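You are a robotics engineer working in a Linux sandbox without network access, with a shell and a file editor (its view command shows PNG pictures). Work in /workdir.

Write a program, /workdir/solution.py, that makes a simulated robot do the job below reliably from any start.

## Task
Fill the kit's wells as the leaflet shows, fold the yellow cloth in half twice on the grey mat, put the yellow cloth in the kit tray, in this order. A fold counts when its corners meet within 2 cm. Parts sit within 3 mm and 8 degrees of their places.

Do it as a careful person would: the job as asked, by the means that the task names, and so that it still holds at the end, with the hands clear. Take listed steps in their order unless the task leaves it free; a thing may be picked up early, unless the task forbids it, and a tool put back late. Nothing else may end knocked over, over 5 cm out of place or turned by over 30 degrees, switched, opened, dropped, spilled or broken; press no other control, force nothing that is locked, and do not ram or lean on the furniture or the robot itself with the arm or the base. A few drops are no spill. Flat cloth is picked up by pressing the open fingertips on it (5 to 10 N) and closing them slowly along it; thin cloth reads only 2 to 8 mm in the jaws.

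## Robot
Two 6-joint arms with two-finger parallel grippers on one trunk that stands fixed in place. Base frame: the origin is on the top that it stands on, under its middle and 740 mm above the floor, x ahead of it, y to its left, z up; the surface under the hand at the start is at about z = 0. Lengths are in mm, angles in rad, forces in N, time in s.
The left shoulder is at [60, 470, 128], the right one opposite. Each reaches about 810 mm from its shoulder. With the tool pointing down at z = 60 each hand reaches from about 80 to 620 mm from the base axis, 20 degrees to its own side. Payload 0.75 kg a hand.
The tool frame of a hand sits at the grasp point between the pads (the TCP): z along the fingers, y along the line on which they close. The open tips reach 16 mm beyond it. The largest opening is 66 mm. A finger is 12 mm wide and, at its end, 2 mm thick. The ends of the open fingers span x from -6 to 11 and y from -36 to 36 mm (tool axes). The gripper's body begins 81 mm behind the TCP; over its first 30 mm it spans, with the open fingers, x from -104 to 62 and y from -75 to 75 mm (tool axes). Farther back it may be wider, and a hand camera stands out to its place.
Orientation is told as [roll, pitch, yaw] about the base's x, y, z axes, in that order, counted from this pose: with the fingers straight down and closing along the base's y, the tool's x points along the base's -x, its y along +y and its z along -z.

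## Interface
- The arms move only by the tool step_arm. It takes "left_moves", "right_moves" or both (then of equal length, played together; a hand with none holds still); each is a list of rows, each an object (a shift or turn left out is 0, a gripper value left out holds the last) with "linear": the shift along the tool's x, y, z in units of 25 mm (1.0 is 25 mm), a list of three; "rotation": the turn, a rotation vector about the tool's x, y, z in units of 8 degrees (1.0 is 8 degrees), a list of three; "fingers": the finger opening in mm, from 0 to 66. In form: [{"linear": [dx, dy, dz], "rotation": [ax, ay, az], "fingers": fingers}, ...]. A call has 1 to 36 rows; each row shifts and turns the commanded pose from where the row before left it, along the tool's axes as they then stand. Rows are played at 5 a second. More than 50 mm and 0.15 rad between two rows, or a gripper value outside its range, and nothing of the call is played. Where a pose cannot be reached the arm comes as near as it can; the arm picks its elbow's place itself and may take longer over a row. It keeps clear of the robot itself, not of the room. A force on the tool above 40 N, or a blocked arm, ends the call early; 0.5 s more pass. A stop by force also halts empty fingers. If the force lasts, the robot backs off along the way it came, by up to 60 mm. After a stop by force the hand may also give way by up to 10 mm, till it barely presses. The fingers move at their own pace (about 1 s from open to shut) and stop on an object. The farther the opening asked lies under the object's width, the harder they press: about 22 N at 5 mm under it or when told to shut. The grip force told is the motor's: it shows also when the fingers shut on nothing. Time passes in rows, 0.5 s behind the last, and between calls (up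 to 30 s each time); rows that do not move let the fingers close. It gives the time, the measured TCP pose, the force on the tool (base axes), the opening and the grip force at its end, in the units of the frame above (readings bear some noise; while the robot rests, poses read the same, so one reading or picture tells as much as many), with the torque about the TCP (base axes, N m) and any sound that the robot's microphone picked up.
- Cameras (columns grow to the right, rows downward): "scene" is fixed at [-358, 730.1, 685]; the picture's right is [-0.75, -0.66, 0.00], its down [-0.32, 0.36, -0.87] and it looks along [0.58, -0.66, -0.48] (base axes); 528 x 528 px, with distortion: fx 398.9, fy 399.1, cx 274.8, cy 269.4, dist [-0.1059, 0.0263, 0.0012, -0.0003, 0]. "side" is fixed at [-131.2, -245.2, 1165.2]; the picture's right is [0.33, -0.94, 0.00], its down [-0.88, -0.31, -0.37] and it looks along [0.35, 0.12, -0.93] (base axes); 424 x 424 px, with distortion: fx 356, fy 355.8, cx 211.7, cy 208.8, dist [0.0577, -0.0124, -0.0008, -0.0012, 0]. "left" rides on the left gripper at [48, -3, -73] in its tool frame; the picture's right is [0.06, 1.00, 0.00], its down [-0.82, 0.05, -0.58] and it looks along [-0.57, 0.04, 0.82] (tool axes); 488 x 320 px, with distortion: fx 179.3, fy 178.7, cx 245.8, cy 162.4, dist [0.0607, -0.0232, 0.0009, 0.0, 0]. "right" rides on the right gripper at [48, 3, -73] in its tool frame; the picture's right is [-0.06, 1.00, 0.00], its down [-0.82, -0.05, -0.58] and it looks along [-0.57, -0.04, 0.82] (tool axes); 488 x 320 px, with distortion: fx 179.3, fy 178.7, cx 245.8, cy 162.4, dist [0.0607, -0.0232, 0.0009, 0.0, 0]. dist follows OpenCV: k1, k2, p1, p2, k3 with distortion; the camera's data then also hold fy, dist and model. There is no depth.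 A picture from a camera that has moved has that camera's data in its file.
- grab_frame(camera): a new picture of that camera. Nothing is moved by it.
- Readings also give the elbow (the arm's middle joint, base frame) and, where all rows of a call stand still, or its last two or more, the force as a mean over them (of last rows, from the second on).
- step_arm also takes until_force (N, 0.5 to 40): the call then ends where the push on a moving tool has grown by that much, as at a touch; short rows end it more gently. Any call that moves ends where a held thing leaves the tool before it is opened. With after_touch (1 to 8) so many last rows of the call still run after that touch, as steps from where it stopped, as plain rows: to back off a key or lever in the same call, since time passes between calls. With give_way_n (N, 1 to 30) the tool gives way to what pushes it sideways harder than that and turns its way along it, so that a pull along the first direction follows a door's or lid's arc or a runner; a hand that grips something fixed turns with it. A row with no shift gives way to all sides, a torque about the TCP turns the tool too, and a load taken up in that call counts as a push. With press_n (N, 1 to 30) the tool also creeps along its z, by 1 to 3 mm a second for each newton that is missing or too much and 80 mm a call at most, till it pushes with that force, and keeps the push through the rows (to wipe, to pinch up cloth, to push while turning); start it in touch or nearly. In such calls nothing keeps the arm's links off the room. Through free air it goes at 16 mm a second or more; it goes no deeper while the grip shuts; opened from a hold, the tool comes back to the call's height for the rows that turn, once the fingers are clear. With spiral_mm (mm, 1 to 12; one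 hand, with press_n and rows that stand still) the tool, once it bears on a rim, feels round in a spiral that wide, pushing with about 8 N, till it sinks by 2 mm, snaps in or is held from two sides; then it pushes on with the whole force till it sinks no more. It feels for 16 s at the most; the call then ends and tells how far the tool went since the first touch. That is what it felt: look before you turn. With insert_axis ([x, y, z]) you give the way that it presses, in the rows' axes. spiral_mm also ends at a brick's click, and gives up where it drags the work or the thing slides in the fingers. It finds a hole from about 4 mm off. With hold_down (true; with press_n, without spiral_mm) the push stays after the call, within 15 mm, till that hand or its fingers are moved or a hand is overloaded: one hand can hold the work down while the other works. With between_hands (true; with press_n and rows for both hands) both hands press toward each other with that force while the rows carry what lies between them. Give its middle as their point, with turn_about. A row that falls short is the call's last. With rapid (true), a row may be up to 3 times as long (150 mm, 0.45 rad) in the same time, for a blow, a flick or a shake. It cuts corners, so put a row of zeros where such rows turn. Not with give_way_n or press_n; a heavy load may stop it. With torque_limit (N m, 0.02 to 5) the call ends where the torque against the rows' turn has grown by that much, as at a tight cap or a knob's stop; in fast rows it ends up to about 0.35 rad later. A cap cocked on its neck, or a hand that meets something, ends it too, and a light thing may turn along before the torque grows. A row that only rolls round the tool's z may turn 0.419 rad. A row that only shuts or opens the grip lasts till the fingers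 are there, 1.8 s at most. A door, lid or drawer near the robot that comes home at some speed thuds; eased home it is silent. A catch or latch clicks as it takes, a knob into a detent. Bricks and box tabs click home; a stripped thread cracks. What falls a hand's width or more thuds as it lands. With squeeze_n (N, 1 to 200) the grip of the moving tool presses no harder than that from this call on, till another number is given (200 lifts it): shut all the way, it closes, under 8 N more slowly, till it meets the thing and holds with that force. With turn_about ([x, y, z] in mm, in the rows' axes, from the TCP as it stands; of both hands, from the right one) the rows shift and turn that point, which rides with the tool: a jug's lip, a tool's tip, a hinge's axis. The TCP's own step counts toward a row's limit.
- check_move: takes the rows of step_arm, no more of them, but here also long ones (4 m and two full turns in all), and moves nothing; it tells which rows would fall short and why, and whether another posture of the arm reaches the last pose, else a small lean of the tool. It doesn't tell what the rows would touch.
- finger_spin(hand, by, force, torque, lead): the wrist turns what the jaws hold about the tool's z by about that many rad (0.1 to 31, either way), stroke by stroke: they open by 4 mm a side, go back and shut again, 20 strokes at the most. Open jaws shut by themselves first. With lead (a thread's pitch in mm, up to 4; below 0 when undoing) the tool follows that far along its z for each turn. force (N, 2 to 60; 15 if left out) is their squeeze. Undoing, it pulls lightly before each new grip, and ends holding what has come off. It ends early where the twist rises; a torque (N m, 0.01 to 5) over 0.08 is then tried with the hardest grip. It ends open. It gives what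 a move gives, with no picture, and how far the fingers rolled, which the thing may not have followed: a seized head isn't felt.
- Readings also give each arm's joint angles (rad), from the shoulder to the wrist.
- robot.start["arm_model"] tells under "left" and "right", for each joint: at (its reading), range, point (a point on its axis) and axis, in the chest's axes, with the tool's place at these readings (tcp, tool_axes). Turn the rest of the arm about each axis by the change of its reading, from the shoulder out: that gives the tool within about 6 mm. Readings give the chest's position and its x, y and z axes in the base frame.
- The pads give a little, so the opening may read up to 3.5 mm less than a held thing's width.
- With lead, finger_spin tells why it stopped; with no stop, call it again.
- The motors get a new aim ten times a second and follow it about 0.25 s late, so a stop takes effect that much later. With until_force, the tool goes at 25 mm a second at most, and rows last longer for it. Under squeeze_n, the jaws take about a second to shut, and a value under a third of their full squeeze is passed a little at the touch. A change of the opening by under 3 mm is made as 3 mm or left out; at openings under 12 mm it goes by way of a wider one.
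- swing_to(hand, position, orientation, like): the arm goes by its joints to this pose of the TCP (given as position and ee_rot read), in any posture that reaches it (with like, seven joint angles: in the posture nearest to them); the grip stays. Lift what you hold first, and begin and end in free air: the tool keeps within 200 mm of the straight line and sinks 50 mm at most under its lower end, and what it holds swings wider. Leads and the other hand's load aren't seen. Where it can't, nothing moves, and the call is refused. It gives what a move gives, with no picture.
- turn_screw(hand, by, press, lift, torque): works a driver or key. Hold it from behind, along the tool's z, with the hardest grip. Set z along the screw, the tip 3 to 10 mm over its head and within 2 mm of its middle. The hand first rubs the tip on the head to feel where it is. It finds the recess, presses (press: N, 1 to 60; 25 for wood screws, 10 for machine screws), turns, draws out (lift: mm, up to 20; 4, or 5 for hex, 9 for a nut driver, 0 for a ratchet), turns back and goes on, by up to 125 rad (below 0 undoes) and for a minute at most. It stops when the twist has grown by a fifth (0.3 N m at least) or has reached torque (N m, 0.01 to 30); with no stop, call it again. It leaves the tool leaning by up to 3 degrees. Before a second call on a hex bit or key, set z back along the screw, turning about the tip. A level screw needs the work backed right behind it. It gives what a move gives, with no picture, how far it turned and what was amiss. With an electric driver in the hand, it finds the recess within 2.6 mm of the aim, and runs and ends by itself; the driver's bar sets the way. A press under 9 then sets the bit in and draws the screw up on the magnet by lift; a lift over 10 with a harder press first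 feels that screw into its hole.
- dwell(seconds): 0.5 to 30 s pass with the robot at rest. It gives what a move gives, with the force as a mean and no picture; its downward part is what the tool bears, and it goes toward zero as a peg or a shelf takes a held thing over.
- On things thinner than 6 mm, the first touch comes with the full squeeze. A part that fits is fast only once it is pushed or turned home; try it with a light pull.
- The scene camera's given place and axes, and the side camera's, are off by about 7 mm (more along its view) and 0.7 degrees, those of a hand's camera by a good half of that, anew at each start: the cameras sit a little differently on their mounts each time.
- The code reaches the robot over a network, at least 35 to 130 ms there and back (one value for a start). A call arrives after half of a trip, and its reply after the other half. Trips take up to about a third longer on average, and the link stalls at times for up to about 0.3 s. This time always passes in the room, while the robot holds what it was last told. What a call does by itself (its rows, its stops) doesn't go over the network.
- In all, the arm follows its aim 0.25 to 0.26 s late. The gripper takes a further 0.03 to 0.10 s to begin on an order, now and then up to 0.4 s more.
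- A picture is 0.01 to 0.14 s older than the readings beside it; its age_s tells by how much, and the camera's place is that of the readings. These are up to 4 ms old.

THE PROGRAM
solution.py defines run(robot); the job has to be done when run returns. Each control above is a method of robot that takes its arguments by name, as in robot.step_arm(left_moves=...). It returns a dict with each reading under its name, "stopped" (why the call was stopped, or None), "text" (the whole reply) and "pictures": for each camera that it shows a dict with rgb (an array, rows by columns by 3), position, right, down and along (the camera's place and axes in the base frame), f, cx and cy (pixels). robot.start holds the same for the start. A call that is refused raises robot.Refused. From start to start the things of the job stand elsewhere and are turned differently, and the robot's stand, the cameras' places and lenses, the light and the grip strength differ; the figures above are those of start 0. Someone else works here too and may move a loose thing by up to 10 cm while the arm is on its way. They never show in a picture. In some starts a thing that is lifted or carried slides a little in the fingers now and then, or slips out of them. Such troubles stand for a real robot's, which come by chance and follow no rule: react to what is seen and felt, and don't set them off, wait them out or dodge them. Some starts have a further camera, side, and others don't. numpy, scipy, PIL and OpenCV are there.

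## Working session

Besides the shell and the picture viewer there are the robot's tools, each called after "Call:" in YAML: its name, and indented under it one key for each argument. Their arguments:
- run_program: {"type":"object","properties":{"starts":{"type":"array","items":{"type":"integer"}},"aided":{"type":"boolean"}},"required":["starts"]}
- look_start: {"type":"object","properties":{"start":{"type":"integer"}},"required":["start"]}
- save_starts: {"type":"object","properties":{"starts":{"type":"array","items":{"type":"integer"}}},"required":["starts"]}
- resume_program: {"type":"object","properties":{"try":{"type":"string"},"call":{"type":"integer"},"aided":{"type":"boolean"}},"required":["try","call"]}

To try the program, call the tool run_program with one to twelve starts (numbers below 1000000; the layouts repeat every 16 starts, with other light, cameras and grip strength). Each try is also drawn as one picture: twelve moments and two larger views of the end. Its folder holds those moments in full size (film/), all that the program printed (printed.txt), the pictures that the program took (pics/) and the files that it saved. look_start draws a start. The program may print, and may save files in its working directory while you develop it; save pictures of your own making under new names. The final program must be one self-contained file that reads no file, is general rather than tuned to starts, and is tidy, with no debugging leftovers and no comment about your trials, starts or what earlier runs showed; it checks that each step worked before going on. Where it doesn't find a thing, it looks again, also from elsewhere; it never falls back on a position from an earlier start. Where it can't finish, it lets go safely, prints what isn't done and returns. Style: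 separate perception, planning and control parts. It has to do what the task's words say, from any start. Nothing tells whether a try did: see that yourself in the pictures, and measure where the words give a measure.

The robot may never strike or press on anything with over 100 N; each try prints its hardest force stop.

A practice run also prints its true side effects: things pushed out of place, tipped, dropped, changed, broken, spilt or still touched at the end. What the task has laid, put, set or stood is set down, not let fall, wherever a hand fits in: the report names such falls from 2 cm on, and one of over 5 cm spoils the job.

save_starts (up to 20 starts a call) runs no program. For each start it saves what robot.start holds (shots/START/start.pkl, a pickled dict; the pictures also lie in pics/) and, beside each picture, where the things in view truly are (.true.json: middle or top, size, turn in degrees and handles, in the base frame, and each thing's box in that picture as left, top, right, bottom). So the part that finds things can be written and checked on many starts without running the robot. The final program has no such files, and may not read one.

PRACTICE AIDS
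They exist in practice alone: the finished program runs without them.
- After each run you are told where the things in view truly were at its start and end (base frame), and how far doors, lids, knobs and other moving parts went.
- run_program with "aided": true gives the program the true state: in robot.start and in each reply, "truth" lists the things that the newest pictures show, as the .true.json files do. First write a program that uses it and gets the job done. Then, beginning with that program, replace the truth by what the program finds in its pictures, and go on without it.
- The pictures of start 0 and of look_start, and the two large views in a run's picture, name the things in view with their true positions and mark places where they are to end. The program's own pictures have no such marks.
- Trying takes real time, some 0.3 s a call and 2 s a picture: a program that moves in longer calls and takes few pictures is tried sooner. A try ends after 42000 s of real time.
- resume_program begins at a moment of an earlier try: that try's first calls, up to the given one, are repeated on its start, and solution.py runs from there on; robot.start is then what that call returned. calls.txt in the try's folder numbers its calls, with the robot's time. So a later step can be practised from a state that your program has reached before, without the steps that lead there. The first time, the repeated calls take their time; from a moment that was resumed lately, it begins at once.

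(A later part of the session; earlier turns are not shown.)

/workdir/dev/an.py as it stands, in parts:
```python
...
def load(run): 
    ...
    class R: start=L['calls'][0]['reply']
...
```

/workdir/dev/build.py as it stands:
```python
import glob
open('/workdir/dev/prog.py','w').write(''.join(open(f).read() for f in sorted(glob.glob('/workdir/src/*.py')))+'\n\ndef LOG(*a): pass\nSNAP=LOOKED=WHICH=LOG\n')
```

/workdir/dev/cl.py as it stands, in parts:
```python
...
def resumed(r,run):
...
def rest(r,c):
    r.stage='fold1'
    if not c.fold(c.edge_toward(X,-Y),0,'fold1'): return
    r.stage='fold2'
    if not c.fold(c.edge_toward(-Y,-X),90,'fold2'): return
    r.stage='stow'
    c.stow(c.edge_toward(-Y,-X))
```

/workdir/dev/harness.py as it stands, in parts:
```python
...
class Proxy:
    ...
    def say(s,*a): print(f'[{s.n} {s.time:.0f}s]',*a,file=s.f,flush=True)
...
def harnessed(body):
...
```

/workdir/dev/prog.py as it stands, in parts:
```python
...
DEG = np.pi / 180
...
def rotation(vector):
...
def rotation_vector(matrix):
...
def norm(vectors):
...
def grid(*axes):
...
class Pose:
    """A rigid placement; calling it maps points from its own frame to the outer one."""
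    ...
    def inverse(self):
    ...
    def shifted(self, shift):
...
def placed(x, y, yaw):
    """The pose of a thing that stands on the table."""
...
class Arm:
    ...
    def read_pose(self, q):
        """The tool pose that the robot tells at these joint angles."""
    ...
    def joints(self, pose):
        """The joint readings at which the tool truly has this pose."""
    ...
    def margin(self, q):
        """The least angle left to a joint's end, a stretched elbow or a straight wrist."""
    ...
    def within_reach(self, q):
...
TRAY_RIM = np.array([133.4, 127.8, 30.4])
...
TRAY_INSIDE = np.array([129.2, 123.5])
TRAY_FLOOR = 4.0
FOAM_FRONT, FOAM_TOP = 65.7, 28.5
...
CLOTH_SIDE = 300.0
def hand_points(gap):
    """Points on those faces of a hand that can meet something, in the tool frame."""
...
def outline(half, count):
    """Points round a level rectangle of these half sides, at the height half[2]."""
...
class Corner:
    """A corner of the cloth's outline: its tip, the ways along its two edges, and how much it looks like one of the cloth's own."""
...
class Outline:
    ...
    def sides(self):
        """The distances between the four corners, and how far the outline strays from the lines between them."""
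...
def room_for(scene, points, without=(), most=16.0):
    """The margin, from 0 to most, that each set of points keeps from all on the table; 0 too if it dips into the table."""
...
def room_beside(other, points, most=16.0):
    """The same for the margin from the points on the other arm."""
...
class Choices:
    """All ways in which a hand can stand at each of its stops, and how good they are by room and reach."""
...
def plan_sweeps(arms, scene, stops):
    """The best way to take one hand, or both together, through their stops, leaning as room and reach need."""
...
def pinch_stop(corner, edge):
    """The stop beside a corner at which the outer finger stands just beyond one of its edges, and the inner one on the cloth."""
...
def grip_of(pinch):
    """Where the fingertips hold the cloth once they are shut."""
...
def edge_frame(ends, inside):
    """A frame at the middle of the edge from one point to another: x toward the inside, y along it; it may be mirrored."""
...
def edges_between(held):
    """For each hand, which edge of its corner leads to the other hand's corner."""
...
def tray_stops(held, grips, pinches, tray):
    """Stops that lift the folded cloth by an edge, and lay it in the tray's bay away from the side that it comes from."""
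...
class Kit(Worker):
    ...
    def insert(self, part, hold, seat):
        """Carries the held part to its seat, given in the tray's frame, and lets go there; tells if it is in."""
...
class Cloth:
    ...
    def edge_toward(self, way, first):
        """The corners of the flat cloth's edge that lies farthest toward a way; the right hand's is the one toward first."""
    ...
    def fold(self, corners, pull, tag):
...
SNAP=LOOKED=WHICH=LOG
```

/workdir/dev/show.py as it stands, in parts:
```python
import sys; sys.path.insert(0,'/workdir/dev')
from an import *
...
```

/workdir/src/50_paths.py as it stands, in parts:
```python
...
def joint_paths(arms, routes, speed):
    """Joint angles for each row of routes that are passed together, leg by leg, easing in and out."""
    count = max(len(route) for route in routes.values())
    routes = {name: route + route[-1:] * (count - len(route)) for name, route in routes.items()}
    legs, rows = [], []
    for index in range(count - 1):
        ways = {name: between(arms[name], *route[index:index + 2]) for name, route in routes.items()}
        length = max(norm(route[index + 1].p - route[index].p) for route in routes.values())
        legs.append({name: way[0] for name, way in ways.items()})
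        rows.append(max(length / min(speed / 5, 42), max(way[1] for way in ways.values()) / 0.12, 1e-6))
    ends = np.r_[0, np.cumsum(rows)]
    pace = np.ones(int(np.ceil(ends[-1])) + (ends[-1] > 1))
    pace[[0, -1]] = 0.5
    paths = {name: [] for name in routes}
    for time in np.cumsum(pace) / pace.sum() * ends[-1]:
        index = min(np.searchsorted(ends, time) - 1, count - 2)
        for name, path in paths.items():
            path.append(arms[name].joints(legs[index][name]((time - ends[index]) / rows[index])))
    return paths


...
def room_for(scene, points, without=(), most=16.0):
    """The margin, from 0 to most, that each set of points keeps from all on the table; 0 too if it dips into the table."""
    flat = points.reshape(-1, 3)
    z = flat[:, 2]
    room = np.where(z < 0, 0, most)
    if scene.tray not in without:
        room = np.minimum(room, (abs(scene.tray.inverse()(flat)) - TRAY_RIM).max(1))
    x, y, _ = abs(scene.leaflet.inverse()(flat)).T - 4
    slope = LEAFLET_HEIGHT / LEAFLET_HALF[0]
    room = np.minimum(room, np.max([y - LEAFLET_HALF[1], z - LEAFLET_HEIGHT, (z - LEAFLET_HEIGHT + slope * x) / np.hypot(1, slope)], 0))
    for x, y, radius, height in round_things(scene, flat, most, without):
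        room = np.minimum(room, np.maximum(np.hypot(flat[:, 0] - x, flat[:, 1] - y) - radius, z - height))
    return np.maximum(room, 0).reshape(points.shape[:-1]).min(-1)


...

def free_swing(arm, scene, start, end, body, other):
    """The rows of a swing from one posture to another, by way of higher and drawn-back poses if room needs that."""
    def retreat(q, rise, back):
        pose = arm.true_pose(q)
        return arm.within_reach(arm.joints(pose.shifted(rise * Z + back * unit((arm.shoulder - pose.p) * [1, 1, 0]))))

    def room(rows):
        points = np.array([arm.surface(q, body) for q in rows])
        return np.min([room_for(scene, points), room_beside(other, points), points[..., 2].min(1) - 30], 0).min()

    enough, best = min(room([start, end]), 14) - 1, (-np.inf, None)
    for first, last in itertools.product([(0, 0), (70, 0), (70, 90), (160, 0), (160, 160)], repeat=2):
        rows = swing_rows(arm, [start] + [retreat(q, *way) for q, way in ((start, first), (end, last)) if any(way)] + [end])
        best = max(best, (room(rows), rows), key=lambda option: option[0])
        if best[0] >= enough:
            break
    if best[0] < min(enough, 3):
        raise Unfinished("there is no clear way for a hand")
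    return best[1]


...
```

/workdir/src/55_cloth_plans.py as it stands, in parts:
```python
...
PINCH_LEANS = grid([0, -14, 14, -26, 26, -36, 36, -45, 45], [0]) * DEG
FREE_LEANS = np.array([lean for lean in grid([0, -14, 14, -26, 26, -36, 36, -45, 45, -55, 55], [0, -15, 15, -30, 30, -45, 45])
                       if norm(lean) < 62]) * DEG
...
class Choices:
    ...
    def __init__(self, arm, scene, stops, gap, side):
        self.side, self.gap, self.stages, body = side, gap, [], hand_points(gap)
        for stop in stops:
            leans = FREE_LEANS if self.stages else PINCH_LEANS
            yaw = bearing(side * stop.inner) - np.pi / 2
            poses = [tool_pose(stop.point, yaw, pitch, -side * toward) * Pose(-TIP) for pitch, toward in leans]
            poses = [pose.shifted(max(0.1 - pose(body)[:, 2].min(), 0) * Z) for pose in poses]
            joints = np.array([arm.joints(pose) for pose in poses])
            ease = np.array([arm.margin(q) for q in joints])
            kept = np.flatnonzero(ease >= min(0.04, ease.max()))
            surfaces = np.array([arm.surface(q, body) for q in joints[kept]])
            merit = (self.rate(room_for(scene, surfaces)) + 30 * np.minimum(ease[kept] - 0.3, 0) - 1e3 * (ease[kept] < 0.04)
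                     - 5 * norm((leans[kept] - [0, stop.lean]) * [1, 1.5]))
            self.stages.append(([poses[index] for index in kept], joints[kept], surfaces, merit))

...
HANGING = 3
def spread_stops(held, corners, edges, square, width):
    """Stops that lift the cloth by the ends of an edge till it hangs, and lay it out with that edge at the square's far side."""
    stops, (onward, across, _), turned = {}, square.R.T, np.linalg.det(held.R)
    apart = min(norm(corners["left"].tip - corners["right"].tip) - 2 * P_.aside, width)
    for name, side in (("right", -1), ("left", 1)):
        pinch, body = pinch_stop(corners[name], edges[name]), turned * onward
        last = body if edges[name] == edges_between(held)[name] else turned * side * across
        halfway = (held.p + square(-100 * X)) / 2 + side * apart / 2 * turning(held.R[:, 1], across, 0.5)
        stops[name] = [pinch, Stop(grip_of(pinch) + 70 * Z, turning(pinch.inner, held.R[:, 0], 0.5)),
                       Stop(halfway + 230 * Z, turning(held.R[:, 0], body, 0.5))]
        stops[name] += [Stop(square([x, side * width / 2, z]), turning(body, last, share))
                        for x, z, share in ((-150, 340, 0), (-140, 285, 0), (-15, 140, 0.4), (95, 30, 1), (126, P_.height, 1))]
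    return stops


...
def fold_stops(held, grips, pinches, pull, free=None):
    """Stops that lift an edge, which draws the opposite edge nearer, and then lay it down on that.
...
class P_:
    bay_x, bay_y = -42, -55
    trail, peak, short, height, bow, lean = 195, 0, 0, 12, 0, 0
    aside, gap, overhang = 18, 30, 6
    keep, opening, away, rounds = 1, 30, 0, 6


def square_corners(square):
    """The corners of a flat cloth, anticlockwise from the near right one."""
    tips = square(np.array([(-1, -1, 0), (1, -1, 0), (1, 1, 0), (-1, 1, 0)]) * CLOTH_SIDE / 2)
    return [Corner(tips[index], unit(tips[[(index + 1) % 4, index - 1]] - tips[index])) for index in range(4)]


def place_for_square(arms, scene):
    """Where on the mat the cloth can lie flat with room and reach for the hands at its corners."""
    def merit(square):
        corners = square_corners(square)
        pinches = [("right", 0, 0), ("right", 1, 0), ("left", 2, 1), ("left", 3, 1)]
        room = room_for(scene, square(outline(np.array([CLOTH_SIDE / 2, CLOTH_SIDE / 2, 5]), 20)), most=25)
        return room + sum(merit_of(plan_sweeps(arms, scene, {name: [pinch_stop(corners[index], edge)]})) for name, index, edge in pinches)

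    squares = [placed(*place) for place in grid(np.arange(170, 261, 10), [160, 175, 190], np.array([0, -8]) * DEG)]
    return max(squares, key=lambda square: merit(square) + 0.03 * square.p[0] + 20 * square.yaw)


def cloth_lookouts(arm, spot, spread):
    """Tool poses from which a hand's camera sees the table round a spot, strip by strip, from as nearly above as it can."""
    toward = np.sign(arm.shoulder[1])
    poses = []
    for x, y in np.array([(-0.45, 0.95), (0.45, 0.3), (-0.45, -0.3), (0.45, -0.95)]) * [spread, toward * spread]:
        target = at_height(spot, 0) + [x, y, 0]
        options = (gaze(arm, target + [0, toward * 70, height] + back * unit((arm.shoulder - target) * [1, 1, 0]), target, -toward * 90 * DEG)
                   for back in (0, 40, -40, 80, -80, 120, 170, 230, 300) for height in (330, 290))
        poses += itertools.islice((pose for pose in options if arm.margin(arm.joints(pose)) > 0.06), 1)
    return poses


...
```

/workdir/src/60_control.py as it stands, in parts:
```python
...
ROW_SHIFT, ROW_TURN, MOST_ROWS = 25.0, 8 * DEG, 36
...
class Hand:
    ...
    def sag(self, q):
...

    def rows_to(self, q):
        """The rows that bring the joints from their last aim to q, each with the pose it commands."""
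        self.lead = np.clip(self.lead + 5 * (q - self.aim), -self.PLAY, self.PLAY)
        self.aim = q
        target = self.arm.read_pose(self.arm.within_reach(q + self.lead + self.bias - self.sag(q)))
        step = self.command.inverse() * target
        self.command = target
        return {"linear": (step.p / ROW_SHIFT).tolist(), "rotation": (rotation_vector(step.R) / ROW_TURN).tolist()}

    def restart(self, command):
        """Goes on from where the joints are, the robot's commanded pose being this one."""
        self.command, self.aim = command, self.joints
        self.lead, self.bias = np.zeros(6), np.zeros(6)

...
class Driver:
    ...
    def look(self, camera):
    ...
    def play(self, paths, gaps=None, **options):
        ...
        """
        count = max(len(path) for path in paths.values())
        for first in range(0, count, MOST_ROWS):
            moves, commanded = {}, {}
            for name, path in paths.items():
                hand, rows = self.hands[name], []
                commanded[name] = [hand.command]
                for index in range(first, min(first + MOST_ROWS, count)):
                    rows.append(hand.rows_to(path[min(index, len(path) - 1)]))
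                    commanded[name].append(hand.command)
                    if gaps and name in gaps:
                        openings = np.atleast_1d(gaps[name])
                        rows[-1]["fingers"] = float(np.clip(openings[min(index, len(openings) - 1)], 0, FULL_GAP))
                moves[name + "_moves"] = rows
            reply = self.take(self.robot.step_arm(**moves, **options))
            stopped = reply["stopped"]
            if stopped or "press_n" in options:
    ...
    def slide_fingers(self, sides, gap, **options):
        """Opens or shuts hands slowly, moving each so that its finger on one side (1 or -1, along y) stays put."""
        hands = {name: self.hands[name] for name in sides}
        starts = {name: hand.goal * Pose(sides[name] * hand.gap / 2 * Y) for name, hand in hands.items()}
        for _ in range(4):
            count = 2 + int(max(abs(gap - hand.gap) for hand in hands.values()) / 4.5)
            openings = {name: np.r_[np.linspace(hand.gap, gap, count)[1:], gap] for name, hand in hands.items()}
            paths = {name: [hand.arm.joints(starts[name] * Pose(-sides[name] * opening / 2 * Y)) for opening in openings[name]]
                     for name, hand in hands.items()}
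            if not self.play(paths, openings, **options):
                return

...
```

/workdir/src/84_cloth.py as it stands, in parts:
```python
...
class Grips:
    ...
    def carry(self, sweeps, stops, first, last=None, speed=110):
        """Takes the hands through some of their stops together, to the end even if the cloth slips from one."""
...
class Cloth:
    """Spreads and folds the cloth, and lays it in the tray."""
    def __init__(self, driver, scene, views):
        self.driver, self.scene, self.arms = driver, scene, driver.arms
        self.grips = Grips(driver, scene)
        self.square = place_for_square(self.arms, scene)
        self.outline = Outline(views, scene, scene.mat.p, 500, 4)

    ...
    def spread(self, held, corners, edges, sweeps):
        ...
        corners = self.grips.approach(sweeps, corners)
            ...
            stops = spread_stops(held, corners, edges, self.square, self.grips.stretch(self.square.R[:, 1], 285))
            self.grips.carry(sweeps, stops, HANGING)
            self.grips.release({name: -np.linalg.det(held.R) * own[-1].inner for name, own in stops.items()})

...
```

```bash
cd /workdir && cat > /tmp/a.py <<'E'
import sys,time; sys.path.insert(0,'/workdir/dev')
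from show import *
run='013_start18'
L=load(run); k=L['keep']; arms,scene=k['arms'],k['scene']
a=arms['left']; print(a.shoulder,a.upper,a.fore,a.hand,a.bend,a.limits)
S=[Corner(np.array(t,float),np.array(e,float)) for t,e in (((120,0,0),(X,Y)),((268,0,0),(Y,-X)))]
held=edge_frame([S[0].tip,S[1].tip],np.array([220,70,0])); pin={n:pinch_stop(c,edges_between(held)[n]) for n,c in zip(('right','left'),S)}; g={n:grip_of(x) for n,x in pin.items()}
P_.bay_x,P_.bay_y=-32,-40
st=tray_stops(held,g,pin,scene.tray); sw=plan_sweeps(arms,scene,st)
for n in sw:
  for i,(s,p) in enumerate(zip(st[n],sw[n].poses)):
    print(n,s.point,(p.R[:,2]*100).astype(int),'ease %.2f'%arms[n].margin(arms[n].joints(p)),'room %.0f'%room_for(scene,sw[n].surfaces[i]),'beside %.0f'%room_beside(sw[OTHER[n]].surfaces[i],sw[n].surfaces[i][None])[0])
for side in (1,-1):
  c=Choices(a,scene,st['left'],30,side)
  for stage in c.stages[-3:]: print(side,[((p.R[:2,2]*100).astype(int).tolist(),round(m)) for p,m in zip(stage[0],stage[3]) if m>-500])
E
time python3 /tmp/a.py
```

```text
[ 60.  469.9 128. ] 305.9262983138259 299.95476325606165 199.73847901693856 0.1958766062985415 [[-3.1  3.1]
 [-1.8  1.2]
 [ 0.   3.1]
 [-3.1  3.1]
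 [-1.8  2.2]
 [-3.1  3.1]]
right [138.   9.   0.] [-43   0 -89] ease 0.55 room 16 beside 0
right [138.  24.  70.] [-24   0 -97] ease 0.64 room 16 beside 0
right [138.  24. 245.] [-23  25 -93] ease 0.62 room 16 beside 0
right [ 86.8 -53.3 254.5] [-41  26 -86] ease 0.74 room 16 beside 0
right [  35.7 -130.6  254. ] [   0    0 -100] ease 0.54 room 16 beside 0
right [  35.8 -120.6  144. ] [-24   0 -97] ease 0.90 room 16 beside 0
right [  35.  -175.5   74. ] [   0    0 -100] ease 0.83 room 16 beside 0
right [  34.4 -220.5   29. ] [ 78 -26 -55] ease 0.65 room 7 beside 16
right [  34.2 -235.5   16. ] [ 78 -26 -55] ease 0.66 room 7 beside 16
left [250.   9.   0.] [   0    0 -100] ease 0.59 room 16 beside 0
left [250.  24.  70.] [   0    0 -100] ease 0.72 room 16 beside 0
left [250.  24. 245.] [ 24   0 -97] ease 0.41 room 16 beside 0
left [198.8 -54.  254.5] [ 23 -26 -93] ease 0.40 room 16 beside 0
left [ 147.7 -132.1  254. ] [ 20 -50 -84] ease 0.35 room 16 beside 0
left [ 147.8 -122.1  144. ] [ 23 -26 -93] ease 0.39 room 16 beside 0
left [ 147.  -177.1   74. ] [  0 -49 -86] ease 0.46 room 16 beside 0
left [ 146.4 -222.1   29. ] [  0 -70 -70] ease 0.31 room 0 beside 16
left [ 146.2 -237.1   16. ] [  0 -70 -70] ease 0.29 room 0 beside 16
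1 [([0, -49], -4), ([0, -70], -7), ([20, -50], -4), ([16, -70], -9), ([-21, -49], -4), ([-18, -70], -6), ([37, -50], -5), ([30, -71], -11), ([-38, -49], -9), ([-31, -70], -12), ([-51, -49], -15), ([-42, -70], -17)]
1 []
1 []
-1 [([0, -49], -4), ([0, -70], -7), ([-21, -49], -4), ([-18, -70], -14), ([20, -50], -4), ([16, -70], -12), ([37, -50], -9)]
-1 []
-1 []
real	0m1.908s
user	0m1.918s
sys	0m0.155s
```

```bash
cd /workdir && python3 - <<'E'
import re
p='src/50_paths.py'; s=open(p).read()
s=s.replace("""        room = np.minimum(room, (abs(scene.tray.inverse()(flat)) - TRAY_RIM).max(1))
""","""        x, y, _ = local = scene.tray.inverse()(flat).T
        in_bay = np.min([TRAY_INSIDE[0] + x, FOAM_FRONT - x, TRAY_INSIDE[1] - abs(y)], 0) * (z > TRAY_FLOOR)
        room = np.minimum(room, np.maximum((abs(local.T) - TRAY_RIM).max(1), in_bay))
""")
open(p,'w').write(s)
p='src/55_cloth_plans.py'; s=open(p).read()
a=s.index('def place_for_square'); b=s.index('def cloth_lookouts')
s=s[:a]+'''def place_for_square(scene):
    """Where on the mat the cloth can lie flat, with room for the hands beyond its far edge."""
    border = np.r_[outline(np.array([CLOTH_SIDE / 2, CLOTH_SIDE / 2, 5]) / 0.85, 30).clip(-CLOTH_SIDE / 2, CLOTH_SIDE / 2),
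                   grid([CLOTH_SIDE / 2 + 28], np.linspace(-170, 170, 12), [5])]
    squares = [placed(*place) for place in grid(np.arange(170, 231, 5), np.arange(165, 206, 5), np.array([0, -4, -8]) * DEG)]
    return max(squares, key=lambda square: room_for(scene, square(border), most=18) - 0.1 * norm(square.p - [230, 165, 0]) + 20 * square.yaw)


'''+s[b:]
a=s.index('def square_corners'); b=s.index('def place_for_square'); s=s[:a]+s[b:]
s=s.replace("bay_x, bay_y = -42, -55","bay_x, bay_y = -34, -45")
open(p,'w').write(s)
p='src/84_cloth.py'; s=open(p).read()
s=s.replace("place_for_square(self.arms, scene)","place_for_square(scene)")
open(p,'w').write(s)
E
python3 dev/build.py; cat > /tmp/a.py <<'E'
import sys,time; sys.path.insert(0,'/workdir/dev')
from show import *
def lean(sw,idx): return [(n,round(s.merit),s.side,[(-100*s.poses[i].R[:2,2]).astype(int).tolist() for i in idx]) for n,s in sw.items()]
for run in ('013_start24','013_start18','013_start21'):
  L=load(run); k=L['keep']; arms,scene=k['arms'],k['scene']; sq=place_for_square(scene); print(run,scene.leaflet.p,scene.tray.p,sq.p,sq.yaw/DEG)
  T=sq(np.array([(150,-150,0),(150,150,0)])); S=[Corner(T[0],np.array([Y,-X])@sq.R.T),Corner(T[1],np.array([-X,-Y])@sq.R.T)]
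  held=edge_frame(T,sq.p); pin={n:pinch_stop(c,edges_between(held)[n]) for n,c in zip(('right','left'),S)}; g={n:grip_of(x) for n,x in pin.items()}
  print(' fold1',lean(plan_sweeps(arms,scene,fold_stops(held,g,pin,-40)),(0,3,5)))
  for x0,y0 in ((112,15),(112,45)):
      S=[Corner(np.array(t,float),np.array(e,float)) for t,e in (((x0,y0,0),(X,Y)),((x0+148,y0,0),(Y,-X)))]
      held=edge_frame([S[0].tip,S[1].tip],np.array([x0+70,y0+150,0])); res=[]
      for sw in ((1,0),(1,1)):
        pin={n:pinch_stop(c,edges_between(held)[n]^s) for n,c,s in zip(('right','left'),S,sw)}; g={n:grip_of(x) for n,x in pin.items()}
        print(' fold2',y0,sw,lean(plan_sweeps(arms,scene,fold_stops(held,g,pin,60)),(0,3,5)))
  S=[Corner(np.array(t,float),np.array(e,float)) for t,e in (((112,20,0),(X,Y)),((260,20,0),(Y,-X)))]
  held=edge_frame([S[0].tip,S[1].tip],np.array([220,70,0]))
  for sw in ((0,0),(1,0),(1,1)):
    pin={n:pinch_stop(c,edges_between(held)[n]^s) for n,c,s in zip(('right','left'),S,sw)}; g={n:grip_of(x) for n,x in pin.items()}
    print(' tray',sw,lean(plan_sweeps(arms,scene,tray_stops(held,g,pin,scene.tray)),(0,4,8)))
E
time python3 /tmp/a.py
```

```text
013_start24 [473. -70.   0.] [  73.1 -220.8    0. ] [185. 200.   0.] 0.0
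 fold1 [('right', -1026, 1, [[0, -24], [0, -24], [25, 0]]), ('left', -8, -1, [[0, 0], [0, 0], [25, -42]])]
 fold2 15 (1, 0) [('right', -35, -1, [[0, 24], [20, -49], [-25, -42]]), ('left', -30, -1, [[58, 0], [56, 25], [43, 0]])]
 fold2 15 (1, 1) [('right', -1051, -1, [[0, 24], [20, -49], [-25, -42]]), ('left', -1048, 1, [[0, 0], [56, 25], [25, 42]])]
 fold2 45 (1, 0) [('right', -35, -1, [[0, 0], [20, -49], [-25, -56]]), ('left', -27, -1, [[58, 0], [56, 25], [43, 0]])]
 fold2 45 (1, 1) [('right', -1051, -1, [[0, 0], [20, -49], [-25, -56]]), ('left', -1047, 1, [[0, 0], [56, 25], [25, 23]])]
 tray (0, 0) [('right', -12, 1, [[0, 0], [0, 0], [0, 0]]), ('left', -1054, 1, [[0, 0], [0, 49], [16, 70]])]
 tray (1, 0) [('right', -25, -1, [[0, 24], [0, 0], [0, 0]]), ('left', -1054, 1, [[0, 0], [0, 49], [16, 70]])]
 tray (1, 1) [('right', -25, -1, [[0, 24], [0, 0], [0, 0]]), ('left', -1063, -1, [[0, 0], [41, 70], [0, 70]])]
013_start18 [497.  32.   0.] [ 122.4 -220.8    0. ] [200. 195.   0.] 0.0
 fold1 [('left', -8, -1, [[0, 0], [0, 0], [0, -43]]), ('right', -23, -1, [[0, -24], [0, -24], [25, -23]])]
 fold2 15 (1, 0) [('right', -34, 1, [[0, 43], [-20, -49], [-25, -23]]), ('left', -32, -1, [[58, 0], [68, 25], [56, -25]])]
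 fold2 15 (1, 1) [('right', -1053, -1, [[0, 24], [20, -49], [-25, -42]]), ('left', -1046, 1, [[0, 0], [56, 25], [25, 42]])]
 fold2 45 (1, 0) [('right', -35, 1, [[0, 24], [-20, -49], [-25, -42]]), ('left', -32, -1, [[58, 0], [68, 25], [43, 0]])]
 fold2 45 (1, 1) [('right', -1044, -1, [[0, 0], [20, -49], [-25, -56]]), ('left', -1046, 1, [[0, 0], [56, 25], [25, 23]])]
 tray (0, 0) [('right', -8, 1, [[0, 0], [0, 0], [0, 0]]), ('left', -1051, 1, [[0, 0], [-20, 50], [-16, 70]])]
 tray (1, 0) [('right', -23, -1, [[0, 24], [0, 0], [0, 0]]), ('left', -1051, 1, [[0, 0], [-20, 50], [-16, 70]])]
 tray (1, 1) [('right', -23, -1, [[0, 24], [0, 0], [0, 0]]), ('left', -1058, -1, [[0, 0], [18, 70], [-16, 70]])]
013_start21 [ 526.  -130.7    0. ] [ 124.9 -222.2    0. ] [230. 165.   0.] 0.0
 fold1 [('right', -14, 1, [[0, -24], [0, -24], [0, 0]]), ('left', -3, -1, [[0, 0], [0, 0], [0, 0]])]
 fold2 15 (1, 0) [('right', -34, -1, [[0, 24], [20, -49], [-25, -42]]), ('left', -19, 1, [[58, 0], [42, 25], [43, 0]])]
 fold2 15 (1, 1) [('right', -1050, -1, [[0, 24], [20, -49], [-25, -42]]), ('left', -1046, 1, [[0, 0], [56, 25], [25, 42]])]
 fold2 45 (1, 0) [('right', -35, -1, [[0, 0], [20, -49], [-25, -56]]), ('left', -19, 1, [[43, 0], [42, 25], [43, 0]])]
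 fold2 45 (1, 1) [('right', -1042, -1, [[0, 0], [20, -49], [-25, -56]]), ('left', -1046, 1, [[0, 0], [56, 25], [25, 23]])]
 tray (0, 0) [('right', -8, 1, [[0, 0], [0, 0], [0, 0]]), ('left', -1054, 1, [[0, 0], [-20, 50], [-16, 70]])]
 tray (1, 0) [('right', -23, -1, [[0, 24], [0, 0], [0, 0]]), ('left', -1054, 1, [[0, 0], [-20, 50], [-16, 70]])]
 tray (1, 1) [('right', -23, -1, [[0, 24], [0, 0], [0, 0]]), ('left', -1059, -1, [[0, 0], [17, 70], [-16, 70]])]
real	0m26.015s
user	0m25.963s
sys	0m0.220s
```

```bash
cd /workdir && cat >> dev/show.py <<'E'
def why(arms,scene,st,tag='',every=False):
    sw=plan_sweeps(arms,scene,st); print(tag,{n:round(s.merit) for n,s in sw.items()})
    for n in sw:
        for i,(s,p) in enumerate(zip(st[n],sw[n].poses)):
            e=arms[n].margin(arms[n].joints(p)); r=room_for(scene,sw[n].surfaces[i]); b=room_beside(sw[OTHER[n]].surfaces[i],sw[n].surfaces[i][None])[0] if len(sw)>1 else 16
            if every or e<.05 or r<3 or (b<3 and min(x.merit for x in sw.values())<-500 and max(x.merit for x in sw.values())<-500):
                S=sw[n].surfaces[i]; w=S[room_for(scene,S[:,None]).argmin()]
                print('   ',n,i,s.point.astype(int),'lean',(-p.R[:2,2]*100).astype(int),'cam',(p.R[:2,0]*100).astype(int),'ease %.2f room %.0f beside %.0f'%(e,r,b),w.astype(int) if r<16 else '')
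    return sw
def edge_at(T,inside,sw=(0,0)):
    T=np.array(T,float); held=edge_frame(T,np.array(inside,float)); x,y=held.R[:,0],held.R[:,1]
    E=[np.array([y,x]),np.array([x,-y])]
    if np.linalg.det(held.R)>0: E=[e[::-1] for e in E]
    pin={n:pinch_stop(Corner(t,e),edges_between(held)[n]^s) for n,t,e,s in zip(('right','left'),T,E,sw)}
    return held,{n:grip_of(x) for n,x in pin.items()},pin
E
cat > /tmp/a.py <<'E'
import sys,time; sys.path.insert(0,'/workdir/dev')
from show import *
for run in ('013_start24','013_start18'):
  L=load(run); k=L['keep']; arms,scene=k['arms'],k['scene']; sq=place_for_square(scene); print(run,scene.leaflet.p,scene.tray.p,sq.p,sq.yaw/DEG)
  why(arms,scene,fold_stops(*edge_at(sq([(150,-150,0),(150,150,0)]),sq.p),-40),'fold1')
  why(arms,scene,tray_stops(*edge_at([(112,20,0),(260,20,0)],(200,90,0)),scene.tray),'tray')
why(arms,scene,fold_stops(*edge_at([(112,20,0),(260,20,0)],(200,90,0),(1,0)),60),'fold2',True)
E
time python3 /tmp/a.py
```

```text
013_start24 [473. -70.   0.] [  73.1 -220.8    0. ] [185. 200.   0.] 0.0
fold1 {'right': -1026, 'left': -8}
    right 0 [326  68   0] lean [  0 -24] cam [  0 -97] ease 0.36 room 0 beside 16 [404  35  83]
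tray {'right': -12, 'left': -1054}
    left 8 [  95 -241   16] lean [16 70] cam [-97   0] ease 0.27 room 0 beside 0 [  97 -229    3]
013_start18 [497.  32.   0.] [ 122.4 -220.8    0. ] [200. 195.   0.] 0.0
fold1 {'left': -8, 'right': -23}
tray {'right': -8, 'left': -1051}
    left 8 [ 144 -242   16] lean [-16  70] cam [-97   1] ease 0.29 room 0 beside 0 [ 142 -230    3]
fold2 {'right': -36, 'left': -25}
    right 0 [121  38   0] lean [ 0 24] cam [  0 -97] ease 0.33 room 11 beside 14 [43 36 92]
    right 1 [136  38  50] lean [0 0] cam [ 58 -80] ease 0.60 room 16 beside 16 
    right 2 [136 -22 150] lean [ 20 -49] cam [97  0] ease 0.63 room 16 beside 16 
    right 3 [136  29 129] lean [ 20 -49] cam [97  0] ease 0.60 room 16 beside 16 
    right 4 [136  93  70] lean [0 0] cam [80 58] ease 0.31 room 16 beside 16 
    right 5 [136 158  12] lean [-25 -42] cam [ 0 89] ease 0.09 room 16 beside 16 
    left 0 [242  29   0] lean [43  0] cam [-89   0] ease 0.49 room 12 beside 14 [416   0  96]
    left 1 [242  44  50] lean [ 42 -25] cam [-89   0] ease 0.31 room 16 beside 16 
    left 2 [242 -16 150] lean [42 25] cam [-89   0] ease 0.62 room 16 beside 16 
    left 3 [242  23 129] lean [42 25] cam [-89   0] ease 0.72 room 16 beside 16 
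    left 4 [242  87  70] lean [43  0] cam [-89   0] ease 0.66 room 16 beside 16 
    left 5 [242 152  12] lean [43  0] cam [-89   0] ease 0.80 room 16 beside 16 
real	0m5.552s
user	0m5.597s
sys	0m0.152s
```

```bash
cd /workdir && python3 - <<'E'
p='src/55_cloth_plans.py'; s=open(p).read()
s=s.replace("""        self.side, self.gap, self.stages, body = side, gap, [], hand_points(gap)
        for stop in stops:
            leans = FREE_LEANS if self.stages else PINCH_LEANS
""","""        self.side, self.gap, self.stages = side, gap, []
        for stop in stops:
            leans, body = (FREE_LEANS, hand_points(8)) if self.stages else (PINCH_LEANS, hand_points(gap))
""")
open(p,'w').write(s)
p='src/60_control.py'; s=open(p).read()
s=s.replace('''        """Opens or shuts hands slowly, moving each so that its finger on one side (1 or -1, along y) stays put."""
        hands = {name: self.hands[name] for name in sides}
        starts = {name: hand.goal * Pose(sides[name] * hand.gap / 2 * Y) for name, hand in hands.items()}
''','''        """Opens or shuts hands slowly, moving each so that its finger on one side (1 or -1, along y) stays put, or rises to keep the other up."""
        hands = {name: self.hands[name] for name in sides}
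        starts = {name: (hand.goal, hand.gap) for name, hand in hands.items()}

        def pose_at(name, opening):
            start, first = starts[name]
            shift = sides[name] * (first - opening) / 2 * start.R[:, 1]
            return start.shifted(shift + max(-2 * shift[2], 0) * (opening > first) * Z)

''')
s=s.replace('''            paths = {name: [hand.arm.joints(starts[name] * Pose(-sides[name] * opening / 2 * Y)) for opening in openings[name]]
                     for name, hand in hands.items()}
''','''            paths = {name: [hand.arm.joints(pose_at(name, opening)) for opening in openings[name]] for name, hand in hands.items()}
''')
open(p,'w').write(s)
p='dev/cl.py'; s=open(p).read()
s=s.replace("""    if not c.fold(c.edge_toward(X,-Y),0,'fold1'): return""","""    ks=c.edge_toward(X,-Y); far=np.mean([k.tip[0] for k in ks.values()])
    if not c.fold(ks,112-(far-24-195)and (far-24+195*-1-112)*-1,'fold1'): return""".replace("112-(far-24-195)and (far-24+195*-1-112)*-1","112-(far-24-P_.trail)"))
s=s.replace("-X),90,'fold2')","-X),60,'fold2')")
open(p,'w').write(s)
E
python3 dev/build.py; sed -n '/def rest/,$p' dev/cl.py; cat dev/logs.sh dev/snaps.py dev/outl.py dev/zoom.py
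```

```text
def rest(r,c):
    r.stage='fold1'
    ks=c.edge_toward(X,-Y); far=np.mean([k.tip[0] for k in ks.values()])
    if not c.fold(ks,112-(far-24-P_.trail),'fold1'): return
    r.stage='fold2'
    if not c.fold(c.edge_toward(-Y,-X),60,'fold2'): return
    r.stage='stow'
    c.stow(c.edge_toward(-Y,-X))
#!/bin/bash
# usage: logs.sh RUN [tail]
for d in /workdir/runs/$1_start*; do echo "== ${d##*/}"; grep -v '^ \|Traceback\|^$' $d/log.txt | cut -c1-${3:-170} | tail -n ${2:-100}; done
import sys; sys.path.insert(0,'/workdir/dev')
from an import *
# usage: snaps.py pattern cols RUN...
ims=[];lab=[]
for run in sys.argv[3:]:
    L=load(run)
    for tag,a,b in sorted(L['keep'].get('snaps',[])+L['keep'].get('looks',[]),key=lambda t:t[1]):
        if __import__('re').search(sys.argv[1],tag):
            for c in L['calls'][a:b]:
                if c['name']=='grab_frame' and c['kw']['camera'] in('left','right'):
                    ims.append(np.asarray(c['reply']['pictures'][c['kw']['camera']]['rgb'])[:260,50:440]); lab.append(f"{run[9:]} {tag} {c['kw']['camera'][0]}")
sheet(ims,int(sys.argv[2]),labels=lab)
import sys; sys.path.insert(0,'/workdir/dev')
from show import *
def draw(vs,C,sc,o=None):
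    im=ortho(vs); o=o or Outline(vs,sc,np.array([220,170,0]),360,2)
    dots(im,opx(o.points[::3]),(0,0,255),r=.6); dots(im,opx(o.points[~o.sure]),(255,0,255),r=1); mark(im,C)
    for c in o.corners():
        p=opx(c.tip)[0].astype(int); cv2.circle(im,tuple(p),2,(0,120,0),-1)
        if c.merit>.05: cv2.putText(im,f'{c.merit*100:.0f}',tuple(p+[-20,-4]),0,0.42,(0,70,0),1)
    return im,o
if __name__=='__main__':
    ims=[];lab=[]
    for run in sys.argv[3:]:
        for tag,vs,C,sc in looks(run):
            if __import__('re').search(sys.argv[1],tag):
                im,o=draw(vs,C,sc); ims.append(im); lab.append(f'{run[9:]} {tag} {o.area/900:.0f}%')
    sheet(ims,int(sys.argv[2]),labels=lab)
import sys; sys.path.insert(0,'/workdir/dev')
from an import *
def crops(run,k,a=0,b=9999,R=55,size=300,maxd=330):
    L,sc,vs=calibrated(run); off=L['keep']['off']
    for v in vs:
        if a<=v.index<=b:
            c=off(np.array(v.truth['yellow cloth']['own_corners'][k],float)); dist=norm(c-v.pose.p); px=v.project(c)
            if dist<maxd and 0<px[0]<488 and 0<px[1]<320:
                h=R*179/dist; M=np.array([[size/2/h,0,size/2-px[0]*size/2/h],[0,size/2/h,size/2-px[1]*size/2/h]])
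                im=cv2.warpAffine(np.clip(v.rgb,0,255).astype(np.uint8),M,(size,size),flags=cv2.INTER_CUBIC); cv2.circle(im,(size//2,size//2),3,(255,0,0),1)
                yield im,f'{run[:3]} {v.index} c{k} z{c[2]:.0f} d{dist:.0f}'
if __name__=='__main__':
    r=list(crops(sys.argv[1],int(sys.argv[2]),*map(int,sys.argv[3:5]))); sheet([x[0] for x in r],5,labels=[x[1] for x in r])
```

Call:
resume_program:
  try: "013_start20"
  call: 230
  aided: true

```text
start 20: the program ran to its end; ended at 412 s after 40 calls; force stops 0; side effects: none; picture: runs/015_start20/film.png
truly, at the start (base frame, mm): swab tube middle [264.0, -8.0, 42.0], turned 162.0 degrees; air blower middle [323.0, -110.0, 49.0], turned -92.0 degrees; dust brush middle [325.0, -4.0, 35.0], turned -9.0 degrees; spray bottle middle [334.0, -186.0, 51.0], turned 121.0 degrees; putty jar middle [325.0, -302.0, 23.0], turned 23.0 degrees; yellow cloth middle [151.0, 102.0, 20.0], its own corners [[68.0, 150.0, 6.0], [132.0, 86.0, 1.0], [170.0, -30.0, 27.0], [228.0, 200.0, 1.0]], 31% lying open; grey mat top [272.0, -70.0, 0.0], turned -90.0 degrees; kit tray top [93.0, -220.0, 4.0], turned -90.0 degrees; leaflet middle [500.0, -136.0, 133.0], turned -92.0 degrees; kit tray middle [125.0, -220.0, 15.0], turned -90.0 degrees
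truly, at the end (base frame, mm): swab tube middle [226.0, -277.0, 46.0], turned 148.0 degrees; air blower middle [227.0, -228.0, 53.0], turned -92.0 degrees; dust brush middle [226.0, -320.0, 39.0], turned -39.0 degrees; spray bottle middle [225.0, -123.0, 55.0], turned 136.0 degrees; putty jar middle [226.0, -175.0, 27.0], turned 53.0 degrees; yellow cloth middle [237.0, 164.0, 4.0], its own corners [[94.0, 301.0, 1.0], [382.0, 307.0, 1.0], [357.0, 53.0, 1.0], [108.0, 18.0, 13.0]], 84% lying open; grey mat top [272.0, -70.0, 0.0], turned -90.0 degrees; kit tray top [93.0, -220.0, 4.0], turned -90.0 degrees; kit tray middle [125.0, -220.0, 15.0], turned -90.0 degrees; leaflet middle [500.0, -136.0, 133.0], turned -92.0 degrees; scrap tray middle [237.0, 685.0, 12.0], turned -90.0 degrees; parts board middle [107.0, 700.0, 7.0], turned -90.0 degrees
Refused: row 12 steps farther than a row can; nothing moved
```

```bash
cd /workdir && cat runs/015_start20/log.txt | cut -c1-230; python3 dev/outl.py . 3 015_start20
```

```text
[4 352s] square [210. 185.   0.] 0.0
[12 360s] LOOK heap 4 [[376, 329, 7], [85, 308, 11], [112, 13, 1], [394, 57, 1]] [273, 285, 292, 296, 399, 411] 0.98 13.0 | seen 94 [291, 291, 280, 276] 10
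[12 360s] SPREAD {'right': (array([114.7,  14.6,   0. ]), 'c2@3 m0.76', False, -29), 'left': (array([ 85.1, 304.4,   0. ]), 'c1@4 m0.69', True, -9)} 1
[16 371s] aim right [0.  0.1 0. ] 0.76 0.92 [91.1  0.1  0.7]
[17 371s] aim left [ 0.3 -0.1  0. ] 0.69 0.72 [93.   0.2  1.7]
[21 378s] pinched [130.7  40.3   3.2] [ -2.5 -11.8   7.1] 2.2
[23 381s] pinched [107.5 286.5   3.2] [-4.   0.5  9.1] 1.9
[26 388s] stretch 254 True [ 0.5 -1.2 -3.2] [-2.2 -7.  -6.9]
[38 408s] LOOK open 4 [[95, 300, 1], [383, 307, 1], [358, 53, 1], [109, 17, 13]] [252, 255, 284, 288, 361, 398] 0.84 32.0 | seen 81 [284, 283, 249, 257] 27
[38 408s] fold1 [-22] {'right': (array([353.9,  50.6,   0. ]), 'c2@5 m0.07'), 'left': (array([380.7, 306.6,   0. ]), 'c1@2 m0.85')}
[39 411s] Traceback (most recent call last):
  File "/workdir/dev/harness.py", line 29, in run
    try: body(r)
         ~~~~^^^
  File "solution.py", line 9, in body
    rest(r,c)
    ~~~~^^^^^
  File "/workdir/dev/cl.py", line 45, in rest
    if not c.fold(ks,112-(far-24-P_.trail),'fold1'): return
           ~~~~~~^^^^^^^^^^^^^^^^^^^^^^^^^^^^^^^^^^
  File "/workdir/dev/prog.py", line 1959, in fold
    taken = self.take_edge(corners, lambda *edge: fold_stops(*edge, pull), tag)
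  File "/workdir/dev/prog.py", line 1950, in take_edge
    corners = merit > IMPOSSIBLE and self.grips.approach(sweeps, corners)
                                     ~~~~~~~~~~~~~~~~~~~^^^^^^^^^^^^^^^^^
  File "/workdir/dev/prog.py", line 1807, in approach
    self.driver.swing(self.scene, name, sweeps[name].poses[0].shifted(90 * Z), sweeps[name].gap)
    ~~~~~~~~~~~~~~~~~^^^^^^^^^^^^^^^^^^^^^^^^^^^^^^^^^^^^^^^^^^^^^^^^^^^^^^^^^^^^^^^^^^^^^^^^^^^
  File "/workdir/dev/prog.py", line 1549, in swing
    return self.play({name: rows}, {name: gap})
           ~~~~~~~~~^^^^^^^^^^^^^^^^^^^^^^^^^^^
  File "/workdir/dev/prog.py", line 1522, in play
    reply = self.take(self.robot.step_arm(**moves, **options))
                      ~~~~~~~~~~~~~~~~~~~^^^^^^^^^^^^^^^^^^^^
  File "/workdir/dev/harness.py", line 19, in call
    r=getattr(s._r,name)(**kw); s.n+=1; s._note(name,kw,r)
    return self._answer()
           ~~~~~~~~~~~~^^
Refused: row 12 steps farther than a row can; nothing moved

[39 411s] real 217
```

View /tmp/s.png

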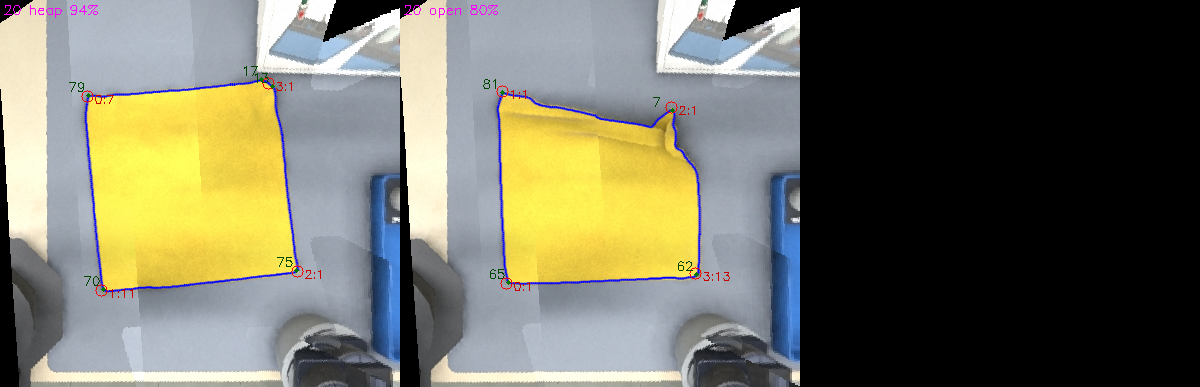

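```bash
cd /workdir && cat runs/014_start20/log.txt | cut -c1-200; python3 dev/snaps.py 'pinch|peak|land|free' 4 014_start20
```

```text
[4 352s] begin [[376, 329, 7], [85, 308, 11], [112, 13, 1], [394, 57, 1]] sides [273. 292. 296. 285.] 0.98 13.0
[4 352s] plan fold1 (0, 0) {'left': (-8, -1), 'right': (-27, 1)}
[11 364s] pinched [362.1 311.7   2.2] [5.6 0.8 8.8] 1.9
[13 368s] pinched [379.2  74.6   4.3] [-2.  -8.2  6.1] 1.9
[15 368s] grips {'left': array([ 15. , -16.3,  -4.8]), 'right': array([13.9, 18.7,  3.3])}
[19 371s] free [[ 230.  -144.1    1. ]
 [ 222.7  148.    12. ]]
[24 376s] land {'left': array([ 14.6, 118.1,  11.5]), 'right': array([  10.6, -115.5,   10. ])} [14, 30] [[7, 113, 27], [1, 147, 10], [-7, -145, 1], [12, -114, 7]]
[29 380s] after [[-15, 129, 3], [-2, 141, 5], [-16, -156, 1], [-17, -127, 15]]
[35 390s] LOOK fold1 [[139, 307, 3], [151, 320, 5], [149, 22, 1], [147, 51, 15]] sides [256.  18. 298.  32.] 0.48 28.0
[35 390s] FOLD1 32.264531609803356 17.804493814764825
[35 390s] plan fold2 (0, 0) {'right': (-11, -1), 'left': (-20, 1)}
[42 406s] pinched [164.5  56.5   1.9] [-2.7 -6.9  9.7] 1.9
[44 409s] pinched [274.6  54.8   5.1] [ 4.9 -4.5  7.8] 0.0
[46 409s] missed
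[46 409s] Traceback (most recent call last):
  File "/workdir/dev/harness.py", line 29, in run
    try: body(r)
         ~~~~^^^
  File "solution.py", line 9, in body
    C=shot(r,g,'fold2',B(75*X)); r.say('FOLD2',norm(C[:,None]-C))
                       ~^^^^^^
TypeError: 'bool' object is not callable

[46 409s] real 199
```

View /tmp/s.png

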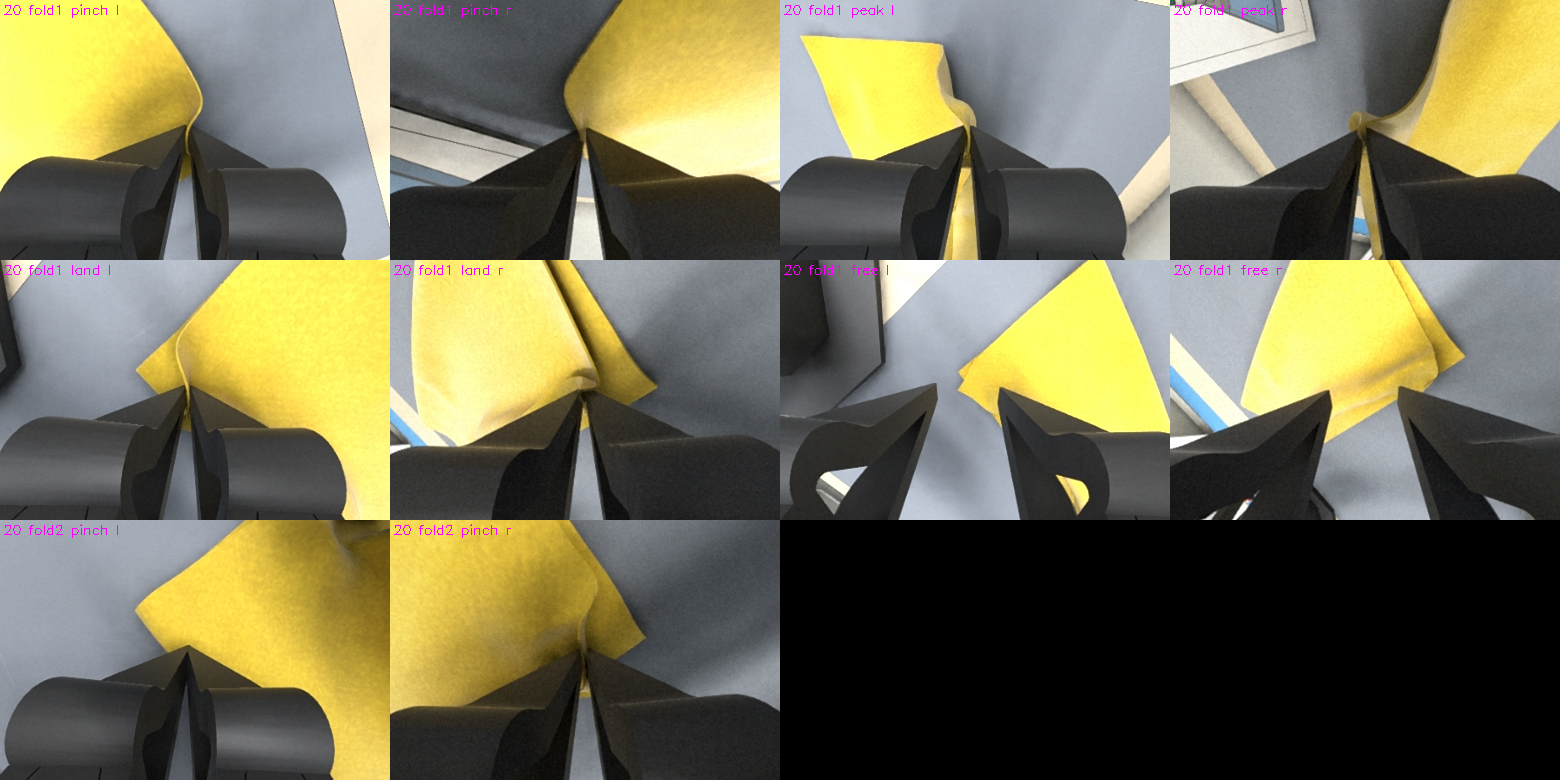

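```bash
cd /workdir && python3 - <<'E'
p='src/50_paths.py'; s=open(p).read()
a=s.index('    rows = []\n    for start, end in zip(postures'); b=s.index('def free_swing')
s=s[:a]+'''    rows = []
    for start, end in zip(postures, postures[1:]):
        poses = [arm.read_pose(q) for q in np.linspace(start, end, 13)]
        steps = [first.inverse() * second for first, second in zip(poses, poses[1:])]
        count = 12 * max(max(norm(step.p) / 42, norm(rotation_vector(step.R)) / 0.12) for step in steps)
        rows += list(np.linspace(start, end, int(count) + 2)[1:])
    return rows


'''+s[b:]
open(p,'w').write(s)
p='src/60_control.py'; s=open(p).read()
a=s.index('    def rows_to'); b=s.index('    def restart')
s=s[:a]+'''    def row_to(self, q):
        """The row that brings the joints from their last aim to q, or as far toward it as a row can."""
        self.lead = np.clip(self.lead + 5 * (q - self.aim), -self.PLAY, self.PLAY)
        self.aim = q
        step = self.command.inverse() * self.arm.read_pose(self.arm.within_reach(q + self.lead + self.bias - self.sag(q)))
        shift, turn = step.p, rotation_vector(step.R)
        share = 1 / max(norm(shift) / 49.5, norm(turn) / 0.148, 1)
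        self.command = self.command * Pose(share * shift, rotation(share * turn))
        return {"linear": (share * shift / ROW_SHIFT).tolist(), "rotation": (share * turn / ROW_TURN).tolist()}

'''+s[b:]
s=s.replace("hand.rows_to(","hand.row_to(")
open(p,'w').write(s)
p='src/55_cloth_plans.py'; s=open(p).read()
s=s.replace("aside, gap, overhang = 18, 30, 6","aside, gap, overhang = 16, 26, 11")
s=s.replace("(126, P_.height, 1)","(150 - P_.gap + P_.overhang, P_.height, 1)")
open(p,'w').write(s)
p='src/84_cloth.py'; s=open(p).read()
s=s.replace("""            self.grips.carry(sweeps, stops, HANGING)
""","""            SNAP("spread hang")
            self.grips.carry(sweeps, stops, HANGING)
            SNAP("spread land")
""")
open(p,'w').write(s)
p='dev/cl.py'; s=open(p).read()
s=s.replace("112-(far-24-P_.trail)","112-(far-P_.gap+P_.overhang-P_.trail)")
open(p,'w').write(s)
E
python3 dev/build.py; cat > solution.py <<'E'
import sys; sys.path.insert(0,'/workdir/dev')
from cl import *
def body(r):
    d,scene,views=resumed(r,'013_start20'); c=Cloth(d,scene,views); r.say('square',c.square.p,c.square.yaw/DEG)
    c.look(c.square.p,150); r.stage='open'
    rest(r,c)
run=harnessed(body)
E
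python3 - <<'E'
import sys; sys.path.insert(0,'/workdir/dev')
from an import *
L=load('015_start20')
for c in L['calls'][-3:]: print(c['name'],{k:len(v) for k,v in c['kw'].items() if isinstance(v,list)})
E
```

```text
step_arm {'left_moves': 5}
grab_frame {}
step_arm {'left_moves': 10}
```

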